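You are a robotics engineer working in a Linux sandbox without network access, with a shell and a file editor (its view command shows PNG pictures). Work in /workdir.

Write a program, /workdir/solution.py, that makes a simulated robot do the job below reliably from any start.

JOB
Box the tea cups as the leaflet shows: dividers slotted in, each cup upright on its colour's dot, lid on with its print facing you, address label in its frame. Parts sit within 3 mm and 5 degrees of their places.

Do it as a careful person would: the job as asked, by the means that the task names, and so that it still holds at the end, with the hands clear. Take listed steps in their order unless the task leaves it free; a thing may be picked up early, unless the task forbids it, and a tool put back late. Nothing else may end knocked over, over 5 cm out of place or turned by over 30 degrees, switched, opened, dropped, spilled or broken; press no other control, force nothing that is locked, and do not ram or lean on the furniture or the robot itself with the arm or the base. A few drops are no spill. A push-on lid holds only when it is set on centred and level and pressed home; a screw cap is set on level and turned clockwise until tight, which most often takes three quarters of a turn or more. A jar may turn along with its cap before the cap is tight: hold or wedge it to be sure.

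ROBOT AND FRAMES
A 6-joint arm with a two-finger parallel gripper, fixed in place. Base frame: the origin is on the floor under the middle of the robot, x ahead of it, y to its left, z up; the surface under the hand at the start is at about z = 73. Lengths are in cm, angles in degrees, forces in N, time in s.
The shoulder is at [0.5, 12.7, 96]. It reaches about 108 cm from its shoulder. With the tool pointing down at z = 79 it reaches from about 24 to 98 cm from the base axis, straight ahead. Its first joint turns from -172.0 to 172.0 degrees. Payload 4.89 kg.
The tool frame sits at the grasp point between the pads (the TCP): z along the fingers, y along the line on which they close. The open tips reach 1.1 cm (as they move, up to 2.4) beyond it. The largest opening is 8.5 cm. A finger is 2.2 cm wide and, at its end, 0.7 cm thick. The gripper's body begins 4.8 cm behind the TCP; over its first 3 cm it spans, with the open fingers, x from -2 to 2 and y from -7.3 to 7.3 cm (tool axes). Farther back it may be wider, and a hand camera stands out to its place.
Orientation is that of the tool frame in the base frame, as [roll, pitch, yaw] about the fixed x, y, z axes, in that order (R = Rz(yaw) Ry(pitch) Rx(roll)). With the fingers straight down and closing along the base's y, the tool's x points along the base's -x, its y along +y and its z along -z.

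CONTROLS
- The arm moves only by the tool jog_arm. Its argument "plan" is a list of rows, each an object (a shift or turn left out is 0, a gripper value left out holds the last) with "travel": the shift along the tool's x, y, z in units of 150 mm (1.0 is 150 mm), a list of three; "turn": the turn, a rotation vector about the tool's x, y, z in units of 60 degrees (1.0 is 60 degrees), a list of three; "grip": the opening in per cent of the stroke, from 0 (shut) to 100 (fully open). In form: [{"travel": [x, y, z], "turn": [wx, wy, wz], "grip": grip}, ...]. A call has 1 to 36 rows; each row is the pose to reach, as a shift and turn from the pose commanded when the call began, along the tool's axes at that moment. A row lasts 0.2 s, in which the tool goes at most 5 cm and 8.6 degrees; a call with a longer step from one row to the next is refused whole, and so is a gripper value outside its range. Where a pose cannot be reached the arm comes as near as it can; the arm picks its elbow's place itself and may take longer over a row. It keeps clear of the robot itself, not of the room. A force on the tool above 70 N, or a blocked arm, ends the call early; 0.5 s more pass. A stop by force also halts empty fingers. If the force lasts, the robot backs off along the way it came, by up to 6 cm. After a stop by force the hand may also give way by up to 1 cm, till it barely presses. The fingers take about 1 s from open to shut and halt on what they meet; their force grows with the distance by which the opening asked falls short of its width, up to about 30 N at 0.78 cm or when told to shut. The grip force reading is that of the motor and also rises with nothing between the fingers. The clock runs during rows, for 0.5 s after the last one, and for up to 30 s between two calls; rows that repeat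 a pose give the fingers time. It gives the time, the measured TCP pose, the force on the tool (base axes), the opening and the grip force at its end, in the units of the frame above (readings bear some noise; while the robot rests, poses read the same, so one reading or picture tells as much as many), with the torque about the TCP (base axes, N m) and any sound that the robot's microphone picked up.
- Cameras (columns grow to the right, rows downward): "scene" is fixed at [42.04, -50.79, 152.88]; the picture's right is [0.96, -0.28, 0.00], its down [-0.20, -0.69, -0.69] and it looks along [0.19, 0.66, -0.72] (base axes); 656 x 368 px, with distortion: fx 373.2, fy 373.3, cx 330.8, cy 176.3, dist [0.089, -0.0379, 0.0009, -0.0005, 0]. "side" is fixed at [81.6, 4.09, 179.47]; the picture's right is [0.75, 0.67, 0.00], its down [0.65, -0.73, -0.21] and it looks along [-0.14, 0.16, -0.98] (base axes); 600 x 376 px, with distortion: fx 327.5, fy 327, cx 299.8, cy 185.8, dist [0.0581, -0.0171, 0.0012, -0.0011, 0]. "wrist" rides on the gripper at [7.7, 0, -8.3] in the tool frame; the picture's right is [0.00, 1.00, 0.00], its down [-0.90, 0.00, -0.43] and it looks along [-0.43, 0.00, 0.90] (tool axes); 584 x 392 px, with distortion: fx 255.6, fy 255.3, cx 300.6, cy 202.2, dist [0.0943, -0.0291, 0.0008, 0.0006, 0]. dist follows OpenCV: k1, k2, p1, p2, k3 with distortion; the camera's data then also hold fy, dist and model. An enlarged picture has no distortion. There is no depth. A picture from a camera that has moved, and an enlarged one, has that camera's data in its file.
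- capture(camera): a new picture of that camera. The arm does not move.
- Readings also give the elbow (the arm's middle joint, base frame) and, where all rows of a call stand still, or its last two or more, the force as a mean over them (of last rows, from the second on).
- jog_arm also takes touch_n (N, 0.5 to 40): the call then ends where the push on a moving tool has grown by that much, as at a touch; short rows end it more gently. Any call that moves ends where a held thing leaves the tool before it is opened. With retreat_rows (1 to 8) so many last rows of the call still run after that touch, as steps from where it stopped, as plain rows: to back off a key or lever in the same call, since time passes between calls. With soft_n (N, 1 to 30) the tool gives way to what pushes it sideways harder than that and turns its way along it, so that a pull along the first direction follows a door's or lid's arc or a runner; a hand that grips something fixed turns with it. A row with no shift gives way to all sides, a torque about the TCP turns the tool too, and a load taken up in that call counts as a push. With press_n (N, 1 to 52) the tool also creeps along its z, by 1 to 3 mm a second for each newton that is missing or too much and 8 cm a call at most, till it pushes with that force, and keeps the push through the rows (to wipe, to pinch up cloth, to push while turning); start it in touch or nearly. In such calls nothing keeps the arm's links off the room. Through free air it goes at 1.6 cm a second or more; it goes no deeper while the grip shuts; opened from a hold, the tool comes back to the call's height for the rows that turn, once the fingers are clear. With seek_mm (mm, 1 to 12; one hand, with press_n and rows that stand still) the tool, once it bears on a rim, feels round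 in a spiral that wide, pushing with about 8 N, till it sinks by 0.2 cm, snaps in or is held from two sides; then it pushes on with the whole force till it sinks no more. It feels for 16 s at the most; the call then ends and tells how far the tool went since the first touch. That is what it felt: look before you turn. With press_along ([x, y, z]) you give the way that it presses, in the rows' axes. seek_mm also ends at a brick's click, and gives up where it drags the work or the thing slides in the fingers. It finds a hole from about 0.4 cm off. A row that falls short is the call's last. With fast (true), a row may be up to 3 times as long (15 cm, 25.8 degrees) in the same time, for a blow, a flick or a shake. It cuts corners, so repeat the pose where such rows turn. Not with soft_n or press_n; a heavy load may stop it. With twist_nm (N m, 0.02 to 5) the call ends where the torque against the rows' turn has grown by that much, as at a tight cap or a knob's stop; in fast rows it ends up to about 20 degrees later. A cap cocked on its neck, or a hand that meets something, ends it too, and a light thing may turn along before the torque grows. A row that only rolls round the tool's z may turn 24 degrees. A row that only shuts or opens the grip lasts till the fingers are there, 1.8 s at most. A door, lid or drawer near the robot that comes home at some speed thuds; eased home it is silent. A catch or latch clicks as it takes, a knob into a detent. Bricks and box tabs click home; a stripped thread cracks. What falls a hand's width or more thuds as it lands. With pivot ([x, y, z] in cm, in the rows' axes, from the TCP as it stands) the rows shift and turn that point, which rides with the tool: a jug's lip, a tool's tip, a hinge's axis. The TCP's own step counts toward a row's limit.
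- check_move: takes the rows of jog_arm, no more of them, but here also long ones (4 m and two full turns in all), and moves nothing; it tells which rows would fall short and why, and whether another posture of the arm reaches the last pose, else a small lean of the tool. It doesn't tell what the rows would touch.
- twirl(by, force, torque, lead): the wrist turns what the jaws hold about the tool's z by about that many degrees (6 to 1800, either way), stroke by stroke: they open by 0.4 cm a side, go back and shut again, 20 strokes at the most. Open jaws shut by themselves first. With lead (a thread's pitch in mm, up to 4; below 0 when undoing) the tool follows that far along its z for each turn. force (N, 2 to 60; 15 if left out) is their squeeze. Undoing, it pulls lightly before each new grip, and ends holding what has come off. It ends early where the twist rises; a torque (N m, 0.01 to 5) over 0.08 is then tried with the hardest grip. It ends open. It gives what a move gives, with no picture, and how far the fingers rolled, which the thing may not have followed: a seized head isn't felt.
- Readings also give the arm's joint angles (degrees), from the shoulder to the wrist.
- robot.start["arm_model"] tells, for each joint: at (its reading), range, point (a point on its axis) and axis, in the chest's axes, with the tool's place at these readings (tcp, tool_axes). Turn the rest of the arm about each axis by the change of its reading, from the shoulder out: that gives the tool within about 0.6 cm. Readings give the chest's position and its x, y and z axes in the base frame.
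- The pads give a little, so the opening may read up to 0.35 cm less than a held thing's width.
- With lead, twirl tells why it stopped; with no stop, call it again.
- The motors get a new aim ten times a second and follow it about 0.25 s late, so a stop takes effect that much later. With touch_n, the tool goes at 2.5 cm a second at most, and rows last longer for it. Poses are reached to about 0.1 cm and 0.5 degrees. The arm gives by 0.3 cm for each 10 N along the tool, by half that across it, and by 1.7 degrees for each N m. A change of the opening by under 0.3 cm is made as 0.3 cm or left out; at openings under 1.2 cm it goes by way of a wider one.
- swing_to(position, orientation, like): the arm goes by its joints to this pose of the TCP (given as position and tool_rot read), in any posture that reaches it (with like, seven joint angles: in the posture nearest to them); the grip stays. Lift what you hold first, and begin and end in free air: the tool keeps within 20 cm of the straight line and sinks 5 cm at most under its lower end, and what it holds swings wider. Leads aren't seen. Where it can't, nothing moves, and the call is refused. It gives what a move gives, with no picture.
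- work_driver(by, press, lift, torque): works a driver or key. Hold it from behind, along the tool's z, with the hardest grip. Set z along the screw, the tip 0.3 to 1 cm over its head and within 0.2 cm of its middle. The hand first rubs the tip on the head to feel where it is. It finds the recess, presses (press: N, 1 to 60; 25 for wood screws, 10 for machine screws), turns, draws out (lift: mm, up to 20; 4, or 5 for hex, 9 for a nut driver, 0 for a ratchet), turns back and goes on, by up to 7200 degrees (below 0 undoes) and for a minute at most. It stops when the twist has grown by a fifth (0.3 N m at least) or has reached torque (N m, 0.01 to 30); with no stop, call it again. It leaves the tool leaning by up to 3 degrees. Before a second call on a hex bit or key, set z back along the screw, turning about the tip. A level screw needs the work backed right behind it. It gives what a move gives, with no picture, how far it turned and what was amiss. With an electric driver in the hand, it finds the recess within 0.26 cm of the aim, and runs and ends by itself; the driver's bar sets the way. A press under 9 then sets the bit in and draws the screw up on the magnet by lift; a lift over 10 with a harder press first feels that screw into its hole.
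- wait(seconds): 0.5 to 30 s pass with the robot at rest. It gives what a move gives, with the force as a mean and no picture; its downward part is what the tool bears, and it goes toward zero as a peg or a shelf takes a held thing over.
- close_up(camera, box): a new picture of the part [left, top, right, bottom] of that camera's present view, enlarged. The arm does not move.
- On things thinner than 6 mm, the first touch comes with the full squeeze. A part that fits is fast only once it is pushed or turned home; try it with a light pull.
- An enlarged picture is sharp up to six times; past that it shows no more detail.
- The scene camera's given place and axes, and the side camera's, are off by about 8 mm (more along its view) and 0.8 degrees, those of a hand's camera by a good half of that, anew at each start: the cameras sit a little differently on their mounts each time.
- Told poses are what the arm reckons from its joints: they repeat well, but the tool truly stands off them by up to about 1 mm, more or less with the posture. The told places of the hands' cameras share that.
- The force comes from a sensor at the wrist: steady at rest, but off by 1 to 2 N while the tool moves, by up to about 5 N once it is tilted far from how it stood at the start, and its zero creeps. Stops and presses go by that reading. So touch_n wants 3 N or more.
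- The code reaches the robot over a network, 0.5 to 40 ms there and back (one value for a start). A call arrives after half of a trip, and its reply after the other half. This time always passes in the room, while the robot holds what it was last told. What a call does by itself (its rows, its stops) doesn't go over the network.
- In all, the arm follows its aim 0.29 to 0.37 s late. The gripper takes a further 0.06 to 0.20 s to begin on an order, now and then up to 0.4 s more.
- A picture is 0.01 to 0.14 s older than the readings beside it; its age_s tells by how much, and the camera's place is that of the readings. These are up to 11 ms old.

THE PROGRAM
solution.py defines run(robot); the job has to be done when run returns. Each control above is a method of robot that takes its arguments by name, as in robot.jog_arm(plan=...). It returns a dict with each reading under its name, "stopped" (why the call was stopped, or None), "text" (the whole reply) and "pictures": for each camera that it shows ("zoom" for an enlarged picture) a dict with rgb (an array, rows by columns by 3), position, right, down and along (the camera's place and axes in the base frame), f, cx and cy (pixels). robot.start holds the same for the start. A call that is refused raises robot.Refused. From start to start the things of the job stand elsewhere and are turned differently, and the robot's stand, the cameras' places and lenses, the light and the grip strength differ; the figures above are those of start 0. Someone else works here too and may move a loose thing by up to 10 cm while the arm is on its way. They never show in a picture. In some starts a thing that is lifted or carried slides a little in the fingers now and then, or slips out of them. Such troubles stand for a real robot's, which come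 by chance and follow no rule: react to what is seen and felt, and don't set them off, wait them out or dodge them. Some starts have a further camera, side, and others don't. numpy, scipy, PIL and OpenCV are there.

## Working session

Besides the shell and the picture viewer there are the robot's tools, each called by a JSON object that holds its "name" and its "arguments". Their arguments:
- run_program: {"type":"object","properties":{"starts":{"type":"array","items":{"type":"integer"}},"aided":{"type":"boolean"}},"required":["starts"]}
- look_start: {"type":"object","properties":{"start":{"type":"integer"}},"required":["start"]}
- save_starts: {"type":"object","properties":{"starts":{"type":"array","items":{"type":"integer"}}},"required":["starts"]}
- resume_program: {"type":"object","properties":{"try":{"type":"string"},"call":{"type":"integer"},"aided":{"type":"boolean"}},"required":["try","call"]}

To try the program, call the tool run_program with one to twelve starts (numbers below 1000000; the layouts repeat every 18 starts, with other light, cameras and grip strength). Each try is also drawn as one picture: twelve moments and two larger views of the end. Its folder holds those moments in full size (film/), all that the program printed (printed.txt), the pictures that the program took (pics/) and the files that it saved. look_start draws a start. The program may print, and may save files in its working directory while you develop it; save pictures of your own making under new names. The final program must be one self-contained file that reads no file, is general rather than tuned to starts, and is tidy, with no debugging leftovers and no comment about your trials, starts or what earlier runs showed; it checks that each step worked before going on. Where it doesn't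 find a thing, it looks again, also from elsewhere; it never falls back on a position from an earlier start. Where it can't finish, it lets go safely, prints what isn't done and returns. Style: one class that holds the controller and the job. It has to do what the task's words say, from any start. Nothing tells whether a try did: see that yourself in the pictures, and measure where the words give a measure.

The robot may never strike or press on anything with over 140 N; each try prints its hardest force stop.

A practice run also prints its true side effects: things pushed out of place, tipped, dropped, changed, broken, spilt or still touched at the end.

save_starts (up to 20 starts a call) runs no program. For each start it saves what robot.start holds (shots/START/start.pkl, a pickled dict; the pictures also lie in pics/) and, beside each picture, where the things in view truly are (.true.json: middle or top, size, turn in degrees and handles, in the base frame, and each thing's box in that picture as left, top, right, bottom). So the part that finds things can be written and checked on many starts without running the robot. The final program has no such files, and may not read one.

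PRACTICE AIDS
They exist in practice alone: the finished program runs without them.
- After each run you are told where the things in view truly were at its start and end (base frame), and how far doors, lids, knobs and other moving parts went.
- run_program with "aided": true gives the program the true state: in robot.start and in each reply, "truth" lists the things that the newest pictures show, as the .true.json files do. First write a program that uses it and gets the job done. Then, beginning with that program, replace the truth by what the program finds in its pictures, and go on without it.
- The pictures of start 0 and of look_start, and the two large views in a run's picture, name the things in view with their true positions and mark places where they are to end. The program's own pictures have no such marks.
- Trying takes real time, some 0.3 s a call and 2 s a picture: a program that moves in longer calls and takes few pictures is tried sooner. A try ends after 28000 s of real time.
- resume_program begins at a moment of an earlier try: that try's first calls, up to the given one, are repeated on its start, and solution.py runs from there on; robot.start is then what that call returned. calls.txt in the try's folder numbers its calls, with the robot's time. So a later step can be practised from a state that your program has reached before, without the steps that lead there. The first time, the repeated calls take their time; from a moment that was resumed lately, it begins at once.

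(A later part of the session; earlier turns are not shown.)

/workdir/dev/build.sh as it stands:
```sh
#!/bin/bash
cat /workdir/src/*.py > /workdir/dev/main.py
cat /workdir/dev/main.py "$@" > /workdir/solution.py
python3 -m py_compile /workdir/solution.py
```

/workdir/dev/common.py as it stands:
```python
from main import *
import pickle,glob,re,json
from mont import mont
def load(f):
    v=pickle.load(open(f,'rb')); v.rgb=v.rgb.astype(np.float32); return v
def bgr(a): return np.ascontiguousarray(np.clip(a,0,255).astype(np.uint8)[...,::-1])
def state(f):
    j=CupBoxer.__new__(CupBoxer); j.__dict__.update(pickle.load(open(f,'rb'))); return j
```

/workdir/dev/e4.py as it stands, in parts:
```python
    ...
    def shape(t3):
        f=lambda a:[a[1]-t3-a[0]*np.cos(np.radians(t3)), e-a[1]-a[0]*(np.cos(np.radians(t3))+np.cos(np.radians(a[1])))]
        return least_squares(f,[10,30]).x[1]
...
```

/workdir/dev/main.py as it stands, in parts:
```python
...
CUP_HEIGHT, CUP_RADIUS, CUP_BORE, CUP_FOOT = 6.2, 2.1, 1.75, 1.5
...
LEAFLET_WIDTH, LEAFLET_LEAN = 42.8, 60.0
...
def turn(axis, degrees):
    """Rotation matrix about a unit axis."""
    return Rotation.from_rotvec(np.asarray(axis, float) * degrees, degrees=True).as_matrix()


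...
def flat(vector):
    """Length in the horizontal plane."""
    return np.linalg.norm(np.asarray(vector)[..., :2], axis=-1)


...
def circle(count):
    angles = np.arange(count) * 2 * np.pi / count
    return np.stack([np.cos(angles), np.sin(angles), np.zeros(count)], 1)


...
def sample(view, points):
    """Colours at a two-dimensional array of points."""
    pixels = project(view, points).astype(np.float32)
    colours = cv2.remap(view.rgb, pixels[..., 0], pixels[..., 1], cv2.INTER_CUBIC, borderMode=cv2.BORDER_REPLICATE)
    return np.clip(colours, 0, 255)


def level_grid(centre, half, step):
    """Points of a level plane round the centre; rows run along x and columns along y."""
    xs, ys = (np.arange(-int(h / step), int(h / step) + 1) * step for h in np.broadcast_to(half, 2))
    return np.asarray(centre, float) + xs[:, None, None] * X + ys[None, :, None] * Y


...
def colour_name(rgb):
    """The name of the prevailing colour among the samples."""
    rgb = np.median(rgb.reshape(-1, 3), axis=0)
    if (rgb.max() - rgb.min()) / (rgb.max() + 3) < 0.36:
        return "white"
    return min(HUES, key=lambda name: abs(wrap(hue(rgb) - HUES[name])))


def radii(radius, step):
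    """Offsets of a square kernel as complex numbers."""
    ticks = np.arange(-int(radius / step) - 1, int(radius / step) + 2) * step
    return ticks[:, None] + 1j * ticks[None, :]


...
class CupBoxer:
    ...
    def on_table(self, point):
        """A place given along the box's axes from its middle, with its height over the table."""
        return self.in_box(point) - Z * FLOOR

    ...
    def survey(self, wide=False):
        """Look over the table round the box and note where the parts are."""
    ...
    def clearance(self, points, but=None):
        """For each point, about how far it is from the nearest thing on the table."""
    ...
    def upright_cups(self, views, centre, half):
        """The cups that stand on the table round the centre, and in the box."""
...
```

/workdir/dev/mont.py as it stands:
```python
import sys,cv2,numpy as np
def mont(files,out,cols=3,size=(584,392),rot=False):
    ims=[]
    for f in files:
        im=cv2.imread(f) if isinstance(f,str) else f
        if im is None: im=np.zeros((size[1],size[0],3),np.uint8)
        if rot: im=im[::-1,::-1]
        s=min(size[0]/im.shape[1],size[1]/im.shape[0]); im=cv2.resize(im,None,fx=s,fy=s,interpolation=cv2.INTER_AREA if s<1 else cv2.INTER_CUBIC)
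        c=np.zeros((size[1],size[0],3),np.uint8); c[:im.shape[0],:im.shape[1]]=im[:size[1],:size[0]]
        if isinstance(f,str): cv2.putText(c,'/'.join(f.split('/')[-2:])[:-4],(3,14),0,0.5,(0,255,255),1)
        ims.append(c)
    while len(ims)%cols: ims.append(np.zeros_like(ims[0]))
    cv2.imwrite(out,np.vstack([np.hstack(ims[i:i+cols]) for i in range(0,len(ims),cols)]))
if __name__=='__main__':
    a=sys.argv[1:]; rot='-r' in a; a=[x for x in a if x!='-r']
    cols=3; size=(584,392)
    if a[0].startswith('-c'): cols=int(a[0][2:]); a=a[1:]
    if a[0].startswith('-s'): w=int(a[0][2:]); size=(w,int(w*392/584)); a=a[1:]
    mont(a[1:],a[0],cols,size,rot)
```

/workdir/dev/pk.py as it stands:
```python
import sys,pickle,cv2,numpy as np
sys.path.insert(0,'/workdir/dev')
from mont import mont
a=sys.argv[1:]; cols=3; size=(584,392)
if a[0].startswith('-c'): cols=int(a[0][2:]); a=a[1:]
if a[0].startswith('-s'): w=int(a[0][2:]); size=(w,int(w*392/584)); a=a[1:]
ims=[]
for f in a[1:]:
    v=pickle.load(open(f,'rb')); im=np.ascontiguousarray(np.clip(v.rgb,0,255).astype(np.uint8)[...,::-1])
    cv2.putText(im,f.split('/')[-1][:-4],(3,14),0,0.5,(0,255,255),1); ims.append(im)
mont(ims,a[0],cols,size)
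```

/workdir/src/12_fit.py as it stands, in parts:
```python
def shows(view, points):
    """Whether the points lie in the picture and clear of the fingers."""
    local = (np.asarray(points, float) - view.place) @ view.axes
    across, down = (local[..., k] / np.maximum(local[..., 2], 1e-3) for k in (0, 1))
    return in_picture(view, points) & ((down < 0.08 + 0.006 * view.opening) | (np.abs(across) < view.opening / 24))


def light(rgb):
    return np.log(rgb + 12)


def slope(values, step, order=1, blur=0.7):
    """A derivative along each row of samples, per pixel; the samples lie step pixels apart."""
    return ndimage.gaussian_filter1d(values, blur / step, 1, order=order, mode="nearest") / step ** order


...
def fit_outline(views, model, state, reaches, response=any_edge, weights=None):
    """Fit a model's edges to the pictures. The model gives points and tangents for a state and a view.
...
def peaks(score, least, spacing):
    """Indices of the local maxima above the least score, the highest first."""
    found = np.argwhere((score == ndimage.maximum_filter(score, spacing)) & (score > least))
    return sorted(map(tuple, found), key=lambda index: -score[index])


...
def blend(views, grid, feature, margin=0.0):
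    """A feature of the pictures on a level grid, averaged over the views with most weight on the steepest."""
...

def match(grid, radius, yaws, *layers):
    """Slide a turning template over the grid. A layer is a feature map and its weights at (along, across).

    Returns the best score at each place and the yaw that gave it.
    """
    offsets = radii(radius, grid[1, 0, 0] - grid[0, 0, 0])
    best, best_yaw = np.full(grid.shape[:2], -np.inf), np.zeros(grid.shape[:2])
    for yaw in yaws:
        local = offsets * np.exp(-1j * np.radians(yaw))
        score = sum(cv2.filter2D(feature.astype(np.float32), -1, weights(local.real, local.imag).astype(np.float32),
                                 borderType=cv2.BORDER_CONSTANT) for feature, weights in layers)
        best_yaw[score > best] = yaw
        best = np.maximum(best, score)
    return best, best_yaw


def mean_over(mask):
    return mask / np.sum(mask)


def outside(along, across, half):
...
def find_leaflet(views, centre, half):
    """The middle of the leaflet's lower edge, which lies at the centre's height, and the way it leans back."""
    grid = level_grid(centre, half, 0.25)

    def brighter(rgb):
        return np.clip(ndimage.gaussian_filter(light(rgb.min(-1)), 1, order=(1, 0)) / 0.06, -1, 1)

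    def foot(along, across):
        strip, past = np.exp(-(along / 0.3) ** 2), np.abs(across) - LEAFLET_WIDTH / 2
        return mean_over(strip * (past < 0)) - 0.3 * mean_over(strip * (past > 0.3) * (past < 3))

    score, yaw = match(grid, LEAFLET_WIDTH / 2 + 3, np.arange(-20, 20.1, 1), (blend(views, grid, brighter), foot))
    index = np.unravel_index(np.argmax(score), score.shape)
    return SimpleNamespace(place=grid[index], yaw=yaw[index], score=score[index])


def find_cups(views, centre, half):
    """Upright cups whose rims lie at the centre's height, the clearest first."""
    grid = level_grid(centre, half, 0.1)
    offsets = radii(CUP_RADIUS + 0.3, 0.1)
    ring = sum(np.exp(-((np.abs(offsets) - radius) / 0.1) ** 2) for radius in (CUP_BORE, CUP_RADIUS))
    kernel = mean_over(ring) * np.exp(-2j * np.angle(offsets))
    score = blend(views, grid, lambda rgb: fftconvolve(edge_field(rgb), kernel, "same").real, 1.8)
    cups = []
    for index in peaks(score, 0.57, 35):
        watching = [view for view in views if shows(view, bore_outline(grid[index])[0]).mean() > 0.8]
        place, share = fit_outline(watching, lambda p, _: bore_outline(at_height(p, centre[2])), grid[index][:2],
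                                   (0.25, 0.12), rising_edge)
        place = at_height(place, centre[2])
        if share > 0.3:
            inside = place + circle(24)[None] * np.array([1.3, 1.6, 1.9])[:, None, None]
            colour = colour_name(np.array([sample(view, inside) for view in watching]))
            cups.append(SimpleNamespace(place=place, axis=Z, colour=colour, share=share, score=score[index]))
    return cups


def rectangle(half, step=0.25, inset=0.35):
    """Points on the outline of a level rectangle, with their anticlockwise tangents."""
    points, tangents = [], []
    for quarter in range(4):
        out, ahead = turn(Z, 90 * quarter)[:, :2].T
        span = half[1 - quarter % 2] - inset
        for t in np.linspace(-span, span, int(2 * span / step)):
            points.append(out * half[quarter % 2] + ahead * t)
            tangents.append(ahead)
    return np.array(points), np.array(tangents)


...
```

```bash
cd /workdir && python3 - <<'E'
p='src/12_fit.py'; s=open(p).read()
old=s[s.index("def match("):s.index("def mean_over")]
new='''def match(grid, radius, yaws, *layers):
    """Slide a turning template over the grid. A layer is a feature map and its weights at (along, across).

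    An edge field counts as 1 on edges across the yaw and -1 on edges along it.
    Returns the best score at each place and the yaw that gave it.
    """
    offsets = radii(radius, grid[1, 0, 0] - grid[0, 0, 0])
    best, best_yaw = np.full(grid.shape[:2], -np.inf), np.zeros(grid.shape[:2])
    for yaw in yaws:
        spin = np.exp(-1j * np.radians(yaw))
        local = offsets * spin
        score = sum(cv2.filter2D(np.float32((feature * spin ** 2).real if np.iscomplexobj(feature) else feature), -1,
                                 np.float32(weights(local.real, local.imag)), borderType=cv2.BORDER_CONSTANT)
                    for feature, weights in layers)
        best_yaw[score > best] = yaw
        best = np.maximum(best, score)
    return best, best_yaw


'''
s=s.replace(old,new)
old=s[s.index("    score, yaw = match(grid, LEAFLET_WIDTH"):s.index("def find_cups")]
new='''    score, yaw = match(grid, LEAFLET_WIDTH / 2 + 3, np.arange(-20, 20.1, 1), (blend(views, grid, brighter), foot))
    index = np.unravel_index(np.argmax(score), score.shape)
    up, side, _ = (turn(Z, yaw[index]) @ turn(Y, -LEAFLET_LEAN)).T
    ys = np.arange(-50, 50, 0.2)
    sheet = grid[index] + np.arange(1, 12)[:, None, None] * up + ys[:, None] * side
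    rise = sum(np.mean(np.clip(slope(light(sample(view, sheet).min(-1)), 1, blur=2) / 0.06, -1, 1) * shows(view, sheet), 0)
               for view in views)
    width = round(LEAFLET_WIDTH / 0.2)
    middle = ys[np.argmax(rise[:-width] - rise[width:])] + LEAFLET_WIDTH / 2
    return SimpleNamespace(place=grid[index] + side * middle, yaw=yaw[index], score=score[index])


'''
s=s.replace(old,new)
s=s.replace('''def rectangle(half''','''def cup_outline(rim, axis, view):
    """Points and tangents on the silhouette of a cup."""
    toward = view.place - rim + axis * CUP_HEIGHT / 2
    side = np.cross(axis, toward) / np.linalg.norm(np.cross(axis, toward))
    depths = np.linspace(0.3, CUP_HEIGHT - 0.1, 16)
    widths = np.interp(depths, [0, 3.5, 5.3, CUP_HEIGHT], [CUP_RADIUS, 2.05, 1.92, CUP_FOOT])
    curves = [rim - np.outer(depths, axis) + np.outer(widths, side) * sign for sign in (1, -1)]
    arc = np.linspace(0.4, np.pi - 0.4, 12)
    bulge = np.cross(side, axis) * np.sign(toward @ axis)
    curves += [middle + radius * (np.outer(np.cos(arc), side) + np.outer(np.sin(arc), bulge * sign))
               for middle, radius, sign in ((rim, CUP_RADIUS, -1), (rim - axis * CUP_HEIGHT, CUP_FOOT, 1))]
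    return np.concatenate(curves), np.concatenate([np.gradient(curve, axis=0) for curve in curves])


def fit_fallen_cup(views, middle, yaw):
    """The cup that lies about there and along the yaw, with its mouth whichever way fits the pictures better."""
    def pose(state):
        axis = turn(Z, state[3]) @ turn(Y, state[4]) @ X
        return state[:3] + axis * CUP_HEIGHT / 2, axis

    views = sorted((view for view in views if shows(view, middle + circle(8) * 3).all()),
                   key=lambda view: np.linalg.norm(view.place - middle))[:5]
    state, share = max((fit_outline(views, lambda state, view: cup_outline(*pose(state), view), [*middle, way, 0],
                                    (0.8, 0.4, 0.2), any_edge, [0.05, 0.05, 0.3, 0.003, 0.02])
                        for way in (yaw, yaw + 180)), key=lambda fit: fit[1])
    rim, axis = pose(state)
    top = state[:3] + np.linspace(-2, 2, 9)[:, None, None] * axis + circle(6) * 0.8 + Z * 1.6
    colour = colour_name(np.array([sample(view, top) for view in views])) if views else None
    return SimpleNamespace(place=rim, axis=axis, colour=colour, share=share)


def find_fallen_cups(views, centre, half):
    """Places at the centre's height, and yaws, where something like a cup lies on its side; the clearest first."""
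    grid = level_grid(centre, half, 0.15)

    def outline(along, across):
        sides = np.exp(-((np.abs(across) - CUP_RADIUS) / 0.25) ** 2) * (np.abs(along) < 2.5)
        ends = np.exp(-((np.abs(along) - CUP_HEIGHT / 2) / 0.5) ** 2) * (np.abs(across) < 1.3)
        return 0.7 * mean_over(ends) - mean_over(sides)

    score, yaw = match(grid, 5, range(0, 180, 6), (blend(views, grid, edge_field, 0.6), outline))
    return [(grid[index], yaw[index], score[index]) for index in peaks(score, 0.3, 20)]


def rectangle(half''')
open(p,'w').write(s)
E
dev/build.sh; cd dev; cat > t8.py <<'E'
from common import *
import time
cases=[('018_start0',(91,40.2),-154),('018_start12',(68.8,52.5),-116),('018_start4',(59.7,42.1),-41),('017_start8',(88.2,38),-28)]
for run,P,_ in cases:
    txt=open(f'../runs/{run}/log.txt').read()
    slip=int(re.findall(r'#(\d+) .*left the tool',txt)[-1])
    sv=[(m[1]=='True',int(m[2])) for m in re.finditer(r'> survey (\w+) #(\d+)',txt) if int(m[2])>slip][:2]
    for wide,n in sv:
        fs=[f for f in sorted(glob.glob(f'../runs/{run}/v*survey.pkl')) if int(f.split('/v')[1][:3])>n][:15 if wide else 8]
        V=[load(f) for f in fs]
        sts=sorted(glob.glob(f'../runs/{run}/state*.pkl'),key=lambda f:int(f.split('state')[1][:-4])); j=state(sts[-1])
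        if not hasattr(j,'racks'): j.racks=[]
        half=np.array([40, 56] if wide else [31, 46])
        j.cups=j.upright_cups(V,j.on_table([-2,0,0]),half)
        t=time.time(); C=find_fallen_cups(V,j.on_table([-2,0,CUP_RADIUS]),half)
        C=[c for c in C if j.clearance(c[0]-Z*0.5)>1.0]
        print(run,wide,len(C),round(time.time()-t,1),len(j.cups))
        for p,y,s in C[:5]:
            t=time.time(); c=fit_fallen_cup(V,p,y); m=c.place-c.axis*3.1
            print('  ','*' if flat(p[:2]-P)<2 else ' ',p.round(1)[:2],y,round(s,2),'->',m.round(2),c.axis.round(2),c.colour,round(c.share,2),round(time.time()-t,1))
E
python3 t8.py
```

```text
017_start8 False 68 1.0 9
   * [88.4 38.3] 60.0 1.04 -> [88.22 38.04 74.81] [ 0.45  0.89 -0.01] blue 0.78 0.3
     [ 93.6 -16.4] 90.0 0.9 -> [ 93.79 -16.57  75.  ] [ 0.02 -0.99  0.12] white 0.47 0.5
     [ 89.1 -16.3] 90.0 0.89 -> [ 89.37 -17.24  74.72] [ 0.05  0.99 -0.09] white 0.44 0.8
     [ 84.8 -16.4] 90.0 0.84 -> [ 84.78 -16.68  74.88] [-0.   -1.    0.03] white 0.48 0.4
     [58.2 38.5] 90.0 0.8 -> [58.49 38.45 75.96] [-0.07 -0.94 -0.34] white 0.41 0.3
017_start8 True 111 2.0 9
   * [88.2 38. ] 60.0 0.99 -> [88.16 37.97 74.92] [0.45 0.89 0.02] blue 0.72 0.4
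     [ 93.6 -17.2] 90.0 0.86 -> [ 94.04 -16.98  74.37] [-0.03 -1.    0.07] white 0.5 0.6
     [ 89.1 -16.7] 90.0 0.85 -> [ 89.41 -17.06  74.49] [0.01 0.98 0.2 ] white 0.49 0.5
     [ 84.8 -16.6] 90.0 0.81 -> [ 84.82 -16.74  74.72] [ 0.03 -1.   -0.03] white 0.49 0.6
     [ 68.6 -39.7] 90.0 0.76 -> [ 68.52 -39.91  75.09] [ 0.04  1.   -0.06] yellow 0.53 0.6
```

```bash
cd /workdir/dev && cat >> common.py <<'E'
def surveys(run):
    txt=open(f'/workdir/runs/{run}/log.txt').read(); out=[]
    for l in txt.split('\n'):
        if l.startswith('> survey'): out.append([])
        m=re.match(r'  look survey #(\d+)',l)
        if m: out[-1].append(int(m[1]))
    return out
def last_state(run,before=1e9):
    fs=[f for f in glob.glob(f'/workdir/runs/{run}/state[0-9]*.pkl') if int(f.split('state')[1][:-4])<=before]
    return state(max(fs,key=lambda f:int(f.split('state')[1][:-4])))
def views(run,ns,who='survey'): return [load(f'/workdir/runs/{run}/v{n:03d}_{who}.pkl') for n in ns]
E
cat > t8.py <<'E'
from common import *
import time
cases=[('018_start0',(91,40.2),-154),('018_start12',(68.8,52.5),-116),('018_start4',(59.7,42.1),-41)]
for run,P,_ in cases:
    txt=open(f'../runs/{run}/log.txt').read()
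    slip=int(re.findall(r'#(\d+) .*left the tool',txt)[-1])
    for ns in [s for s in surveys(run) if s[0]>slip][:3]:
        wide=len(ns)>8; V=views(run,ns); j=last_state(run)
        half=np.array([40, 56] if wide else [31, 46])
        j.cups=j.upright_cups(V,j.on_table([-2,0,0]),half)
        t=time.time(); C=find_fallen_cups(V,j.on_table([-2,0,CUP_RADIUS]),half)
        C=[c for c in C if j.clearance(c[0]-Z*0.5)>1.2]
        print(run,wide,len(C),round(time.time()-t,1),len(j.cups))
        for p,y,s in C[:4]:
            t=time.time(); c=fit_fallen_cup(V,p,y); m=c.place-c.axis*3.1
            print('  ','*' if flat(p[:2]-P)<2 else ' ',p.round(1)[:2],y,round(s,2),'->',m.round(2),c.axis.round(2),c.colour,round(c.share,2),round(time.time()-t,1))
E
python3 t8.py
```

```text
018_start0 False 83 0.9 9
   * [91.2 40.2] 120.0 1.04 -> [90.87 40.31 75.13] [ 0.49 -0.87 -0.09] white 0.72 0.4
     [43.5 43.8] 90.0 0.75 -> [43.05 43.78 73.1 ] [-0.03  1.    0.03] white 0.46 0.3
     [ 64.4 -12. ] 90.0 0.64 -> [ 64.46 -12.13  74.49] [-0.06 -1.    0.07] white 0.35 0.4
     [ 47.6 -21.9] 96.0 0.62 -> [ 47.86 -21.44  76.59] [ 0.08 -0.99  0.14] white 0.35 0.3
018_start0 True 98 2.3 9
   * [91.2 40. ] 114.0 1.07 -> [90.9  40.32 75.1 ] [ 0.48 -0.88 -0.08] white 0.86 0.5
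     [ 53.6 -34.7] 90.0 0.66 -> [ 53.53 -34.81  74.45] [ 0.01 -1.    0.07] yellow 0.52 0.5
     [ 72.3 -39.6] 90.0 0.61 -> [ 72.35 -40.15  74.83] [ 0.    0.99 -0.1 ] white 0.47 0.7
     [ 70.8 -39.6] 96.0 0.6 -> [ 70.97 -40.14  74.85] [-0.12 -0.99 -0.01] white 0.48 0.7
018_start0 False 69 0.8 9
   * [91.2 40.2] 120.0 1.04 -> [90.85 40.33 75.18] [ 0.49 -0.87 -0.1 ] white 0.73 0.7
     [43.4 44.2] 90.0 0.72 -> [42.59 44.19 70.82] [-0.08  0.94 -0.32] white 0.52 0.3
     [ 64.4 -12. ] 90.0 0.62 -> [ 64.73 -12.48  75.98] [-0.04 -1.    0.03] white 0.33 0.6
     [ 47.6 -22.4] 96.0 0.62 -> [ 47.89 -21.75  76.91] [ 0.05 -1.    0.06] white 0.27 0.3
018_start12 False 69 0.9 9
   * [69.  52.5] 156.0 1.13 -> [68.81 52.63 74.78] [ 0.92 -0.39 -0.09] yellow 0.63 0.3
     [58.2  6.3] 90.0 0.62 -> [58.75  7.49 77.55] [-0.01 -0.99 -0.1 ] white 0.39 0.4
     [ 58.2 -13.8] 90.0 0.61 -> [ 58.7  -13.05  77.38] [ 0.02 -1.    0.02] white 0.4 0.3
     [58.2 31.2] 90.0 0.6 -> [58.64 31.2  77.09] [ 0.   -1.   -0.06] white 0.27 0.5
018_start12 False 63 0.7 9
   * [69.  52.5] 156.0 1.14 -> [68.82 52.56 74.97] [ 0.92 -0.39 -0.05] yellow 0.73 0.2
     [ 58.2 -13.8] 90.0 0.67 -> [ 58.6  -13.98  76.68] [-0.08  0.92 -0.37] white 0.45 0.3
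     [58.2  5.1] 90.0 0.63 -> [58.47  7.45 76.05] [ 0.   -1.   -0.03] white 0.43 0.3
     [58.2 30.4] 90.0 0.62 -> [58.55 31.27 76.43] [ 0.01 -1.   -0.01] white 0.28 0.4
018_start12 True 90 2.2 9
   * [69.  52.5] 156.0 1.1 -> [68.91 52.58 74.89] [ 0.9  -0.43 -0.03] yellow 0.64 0.7
     [ 68.6 -24.6] 90.0 0.69 -> [ 68.52 -24.88  74.65] [-0.   -1.    0.07] yellow 0.49 0.5
     [ 85.8 -29.6] 90.0 0.68 -> [ 85.74 -29.8   75.24] [ 0.02  0.97 -0.25] white 0.41 0.8
     [ 80.7 -31.4] 90.0 0.63 -> [ 80.82 -31.84  74.51] [0.06 0.99 0.14] white 0.51 0.4
018_start4 False 56 0.8 9
   * [59.7 42.1] 48.0 1.0 -> [59.87 42.06 75.04] [-0.65 -0.76 -0.01] green 0.62 0.3
     [53.3 48.2] 90.0 0.71 -> [53.96 46.23 78.21] [-0.05  0.97 -0.26] white 0.49 0.2
     [53.3 41.3] 90.0 0.69 -> [53.94 43.38 78.15] [-0.07 -0.94 -0.32] white 0.49 0.4
     [53.3 44.5] 90.0 0.68 -> [53.95 42.87 78.2 ] [-0.05  0.97 -0.22] white 0.51 0.4
018_start4 True 109 2.1 9
   * [59.7 42.1] 48.0 1.0 -> [59.83 42.14 74.87] [-0.65 -0.76 -0.07] green 0.71 0.4
     [ 75.9 -34.9] 96.0 0.62 -> [ 75.76 -35.33  74.68] [ 0.01 -1.    0.  ] white 0.5 0.7
     [ 80.7 -36.5] 90.0 0.6 -> [ 80.82 -36.38  74.8 ] [-0.02 -1.    0.07] white 0.42 0.8
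     [ 80.7 -34.7] 90.0 0.59 -> [ 80.75 -34.99  75.24] [-0.01 -0.98  0.18] white 0.48 0.6
018_start4 False 61 0.8 9
   * [59.7 42.1] 48.0 1.0 -> [59.85 42.07 75.13] [-0.63 -0.78  0.  ] green 0.61 0.3
     [53.3 48.1] 90.0 0.71 -> [54.03 46.24 78.56] [-0.06  0.97 -0.25] white 0.42 0.3
     [53.3 41.5] 90.0 0.7 -> [53.82 43.02 77.54] [-0.03 -0.99 -0.16] white 0.39 0.6
     [53.3 44.5] 90.0 0.68 -> [53.97 45.68 78.18] [-0.01 -1.   -0.01] white 0.44 0.3
```

```bash
cd /workdir && for c in "0 188" "0 238" "5 120" "10 171"; do set -- $c; grep -B9 -m1 -A0 "look take_cup #$2" runs/018_start$1/log.txt | grep "take_cup {\|< note" | tail -2 | cut -c1-140; grep -A2 "look take_cup #$2" runs/018_start$1/log.txt | tail -2| cut -c1-140; done; python3 dev/pk.py -c2 -s560 v/m.png runs/018_start0/v{188,238}_take_cup.pkl runs/018_start5/v120_take_cup.pkl runs/018_start10/v171_take_cup.pkl
```

```text
< note_cups {place=[74.99, 7.37, 80.45] axis=[0.0, 0.0, 1.0] colour=blue share=0.94 score=0.78}
> take_cup {place=[73.96, 15.94, 80.45] axis=[0.0, 0.0, 1.0] colour=white share=0.38 score=0.62} #186
> note_cups view [73.96, 15.94, 80.45] #188
!! take_cup a white cup is not where it was seen
< note_cups {place=[74.95, 17.18, 80.45] axis=[0.0, 0.0, 1.0] colour=red share=0.90 score=0.71}
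> take_cup {place=[74.03, 20.75, 80.45] axis=[0.0, 0.0, 1.0] colour=white share=0.38 score=0.58} #236
> note_cups view [74.03, 20.75, 80.45] #238
!! take_cup a white cup is not where it was seen
> take_cup {place=[44.65, 45.28, 79.08] axis=[0.0, 0.0, 1.0] colour=green share=0.67 score=0.83} #116
< note_cups {place=[44.71, 45.19, 79.08] axis=[0.0, 0.0, 1.0] colour=green share=0.94 score=0.84}
> note_cups view [44.71, 45.19, 79.08] #120
!! take_cup a green cup is not where it was seen
< note_cups {place=[85.1, 17.07, 80.52] axis=[0.0, 0.0, 1.0] colour=white share=0.85 score=0.78}
> take_cup {place=[70.26, 22.58, 79.22] axis=[0.0, 0.0, 1.0] colour=red share=0.71 score=0.84} #169
> note_cups view [70.26, 22.58, 79.22] #171
!! take_cup a red cup is not where it was seen
```

View /workdir/v/m.png

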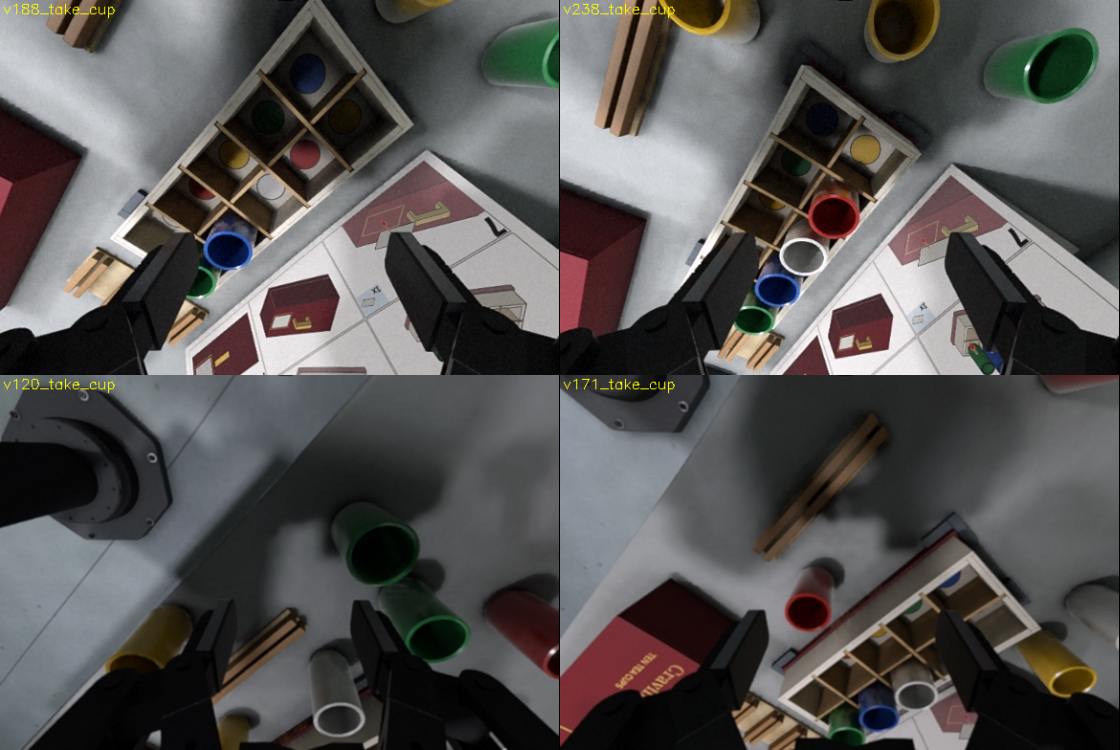

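```bash
cd /workdir && wc -l src/*.py && cat src/00_head.py src/10_geom.py
```

```text
   49 src/00_head.py
  157 src/10_geom.py
  393 src/12_fit.py
  316 src/20_ctrl.py
  337 src/30_job.py
 1252 total
"""Pack ten tea cups into their gift box: dividers, cups, lid, address label.

Lengths are in cm, angles in degrees, forces in N; places are in the base frame.
"""
from contextlib import suppress
from types import SimpleNamespace

import cv2
import numpy as np
from scipy import ndimage
from scipy.optimize import least_squares
from scipy.signal import fftconvolve
from scipy.spatial.transform import Rotation

X, Y, Z = np.eye(3)

# The hand; a step is the way gone in one row of a move.
STROKE = 8.5
CAMERA_AT = np.array([7.7, 0.0, -8.3])
CAMERA_TILT = 25.4
ROLL_LIMIT = 168.0
FREE_STEP, CARRY_STEP = 3.4, 1.0
TRIES = 5

# The box; heights count from the table, and the far row of cells comes first.
TABLE_ABOUT = 73.0
FLOOR, WALL = 1.3, 5.3
PITCH = 4.9
DOT_RADIUS = 1.41
BOX_HALF = np.array([5.57, 12.9])
CELLS = np.array([[row * PITCH / 2, col * PITCH, 0.0] for row in (1, -1) for col in range(-2, 3)])
HUES = {"red": 358, "yellow": 45, "green": 140, "blue": 220}

# The parts.
LONG, SHORT = 25.0, 10.3
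DIVIDER_HEIGHT, DIVIDER_THICKNESS = 4.0, 0.3
RACK_TOP, RACK_HEIGHT = 4.48, 2.2
CUP_HEIGHT, CUP_RADIUS, CUP_BORE, CUP_FOOT = 6.2, 2.1, 1.75, 1.5
LID_HALF, LID_HEIGHT, LID_SEAT = np.array([13.25, 5.93]), 6.9, 1.2
HANDLE_HALF, HANDLE_HEIGHT = np.array([3.1, 0.7]), 2.7
FRAME_AT, FRAME_HALF, FRAME_LINE = 8.42, np.array([4.1, 2.9]), 0.2
LABEL_HALF, LABEL_HEIGHT = np.array([3.7, 2.5]), 3.65
LEAFLET_WIDTH, LEAFLET_LEAN = 42.8, 60.0

# Shifts along the tool's x and y, and twists, tried in turn where a part meets a rim.
NUDGES = np.array([(0, 0, 0), (0, 1, 0), (0, -1, 0), (1, 0, 0), (-1, 0, 0), (0, 0, 1), (0, 0, -1), (1, 1, 0),
                   (-1, -1, 0), (-1, 1, 0), (1, -1, 0), (0, 2, 0), (0, -2, 0), (2, 0, 0), (-2, 0, 0)]) * (0.14, 0.1, 0.5)


def turn(axis, degrees):
    """Rotation matrix about a unit axis."""
    return Rotation.from_rotvec(np.asarray(axis, float) * degrees, degrees=True).as_matrix()


def turn_vector(matrix):
    return Rotation.from_matrix(matrix).as_rotvec(degrees=True)


def facing(yaw=0.0, pitch=0.0):
    """Tool axes, fingers down. At yaw 0 the camera is on the robot's side; pitch below 0 points away from it."""
    return turn(Z, yaw) @ turn(Y, pitch) @ np.diag([-1.0, 1.0, -1.0])


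def heading(vector):
    return np.degrees(np.arctan2(vector[1], vector[0]))


def wrap(angle, period=360.0):
    return (angle + period / 2) % period - period / 2


def flat(vector):
    """Length in the horizontal plane."""
    return np.linalg.norm(np.asarray(vector)[..., :2], axis=-1)


def at_height(point, z):
    return np.array([point[0], point[1], z], float)


def tip_reach(opening):
    """How far the fingertips stand beyond the TCP at this opening."""
    return np.sqrt(5.71 ** 2 - (opening / 2 - 0.6) ** 2) - 3.28


def circle(count):
    angles = np.arange(count) * 2 * np.pi / count
    return np.stack([np.cos(angles), np.sin(angles), np.zeros(count)], 1)


def make_view(picture, mount=np.zeros(6), opening=STROKE):
    """A picture with its camera model; mount corrects the told place and axes of the camera."""
    left, _, right = np.linalg.svd(np.array([picture[k] for k in ("right", "down", "along")], float).T)
    view = SimpleNamespace(
        rgb=np.asarray(picture["rgb"], np.float32), opening=opening,
        told_place=np.array(picture["position"], float), told_axes=left @ right,
        focal=np.array([picture["f"], picture.get("fy", picture["f"])], float),
        middle=np.array([picture["cx"], picture["cy"]], float),
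        dist=np.array(picture.get("dist", np.zeros(5)), float))
    remount(view, mount)
    return view


def remount(view, mount):
    view.place = view.told_place + view.told_axes @ mount[:3]
    view.axes = view.told_axes @ Rotation.from_rotvec(mount[3:], degrees=True).as_matrix()


def project(view, points):
    """Pixels of the points; those behind or far beside the camera land outside the picture."""
    local = (np.asarray(points, float) - view.place) @ view.axes
    depth = np.maximum(local[..., 2], 1e-3)
    x, y = local[..., 0] / depth, local[..., 1] / depth
    k1, k2, p1, p2, k3 = view.dist
    r = np.minimum(x * x + y * y, 2.5)
    gain = 1 + r * (k1 + r * (k2 + r * k3))
    bent = np.stack([x * gain + np.clip(2 * p1 * x * y + p2 * (r + 2 * x * x), -0.1, 0.1),
                     y * gain + np.clip(2 * p2 * x * y + p1 * (r + 2 * y * y), -0.1, 0.1)], -1)
    return np.clip(bent * view.focal + view.middle, -1e4, 1e4)


def in_picture(view, points, border=2):
    pixels = project(view, points)
    return np.all((pixels >= border) & (pixels <= np.array(view.rgb.shape[1::-1]) - 1 - border), axis=-1)


def sample(view, points):
    """Colours at a two-dimensional array of points."""
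    pixels = project(view, points).astype(np.float32)
    colours = cv2.remap(view.rgb, pixels[..., 0], pixels[..., 1], cv2.INTER_CUBIC, borderMode=cv2.BORDER_REPLICATE)
    return np.clip(colours, 0, 255)


def level_grid(centre, half, step):
    """Points of a level plane round the centre; rows run along x and columns along y."""
    xs, ys = (np.arange(-int(h / step), int(h / step) + 1) * step for h in np.broadcast_to(half, 2))
    return np.asarray(centre, float) + xs[:, None, None] * X + ys[None, :, None] * Y


def saturation(rgb):
    return (rgb.max(-1) - rgb.min(-1)) / (rgb.max(-1) + 12)


def hue(rgb):
    return np.degrees(np.arctan2(np.sqrt(3) * (rgb[..., 1] - rgb[..., 2]),
                                 2 * rgb[..., 0] - rgb[..., 1] - rgb[..., 2])) % 360


def colour_name(rgb):
    """The name of the prevailing colour among the samples."""
    rgb = np.median(rgb.reshape(-1, 3), axis=0)
    if (rgb.max() - rgb.min()) / (rgb.max() + 3) < 0.36:
        return "white"
    return min(HUES, key=lambda name: abs(wrap(hue(rgb) - HUES[name])))


def radii(radius, step):
    """Offsets of a square kernel as complex numbers."""
    ticks = np.arange(-int(radius / step) - 1, int(radius / step) + 2) * step
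    return ticks[:, None] + 1j * ticks[None, :]


def peak_offsets(score, offsets):
    """For each row of scores, the offset of its peak (between the samples) and the peak's height."""
    rows = np.arange(len(score))
    best = np.clip(np.argmax(score, 1), 1, score.shape[1] - 2)
    before, peak, after = score[rows, best - 1], score[rows, best], score[rows, best + 1]
    shift = np.clip(0.5 * (after - before) / np.maximum(2 * peak - before - after, 1e-9), -1, 1)
    return offsets[best] + shift * (offsets[1] - offsets[0]), peak


def find_dot_grid(view, centre, half):
    """The likeliest middle and turn of the two rows of coloured dots, with a score."""
    step = 0.25
    grid = level_grid(at_height(centre, TABLE_ABOUT + FLOOR), half, step)
    rgb = sample(view, grid)
    vivid = np.clip(saturation(rgb), 0.2, 0.5) / 0.3 * in_picture(view, grid)
    r = np.abs(radii(2.3, step))
    inner, outer = r < 1.1, (r > 1.7) & (r < 2.3)
    spots = np.clip(fftconvolve(vivid, inner / inner.sum() - outer / outer.sum(), "same"), 0, 0.7)
    best = (0.0, None, 0.0)
    for yaw in range(-30, 31, 3):
        score = sum(ndimage.shift(spots, -cell[:2] / step, order=0) for cell in CELLS @ turn(Z, yaw).T) / 0.7
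        index = np.unravel_index(np.argmax(score), score.shape)
        if score[index] > best[0]:
            best = (score[index], grid[index], float(yaw))
    return best


def find_dot(view, centre, reach):
    """The middle of the dark ring round a dot near this place, or None where too little of it shows."""
    rays = circle(40)
    for span in (reach, 0.3, 0.25):
        offsets = np.linspace(max(DOT_RADIUS - span, 0.3), DOT_RADIUS + span, 41)
        points = centre + rays[:, None] * offsets[None, :, None]
        if not in_picture(view, points).all():
            return None
        light = np.log(sample(view, points).max(-1) + 10)
        ridge = ndimage.gaussian_filter1d(light, 0.08 / (offsets[1] - offsets[0]), axis=1, order=2, mode="nearest")
        ring = centre + rays * peak_offsets(ridge, offsets)[0][:, None]
        fit = least_squares(lambda p: np.append(flat(ring[:, :2] - p[:2]) - p[2], 0.3 * (p[2] - DOT_RADIUS)),
                            [centre[0], centre[1], DOT_RADIUS], loss="cauchy", f_scale=0.04)
        centre = at_height(fit.x, centre[2])
    return centre if np.mean(np.abs(fit.fun) < 0.06) > 0.8 and abs(fit.x[2] - DOT_RADIUS) < 0.15 else None
```

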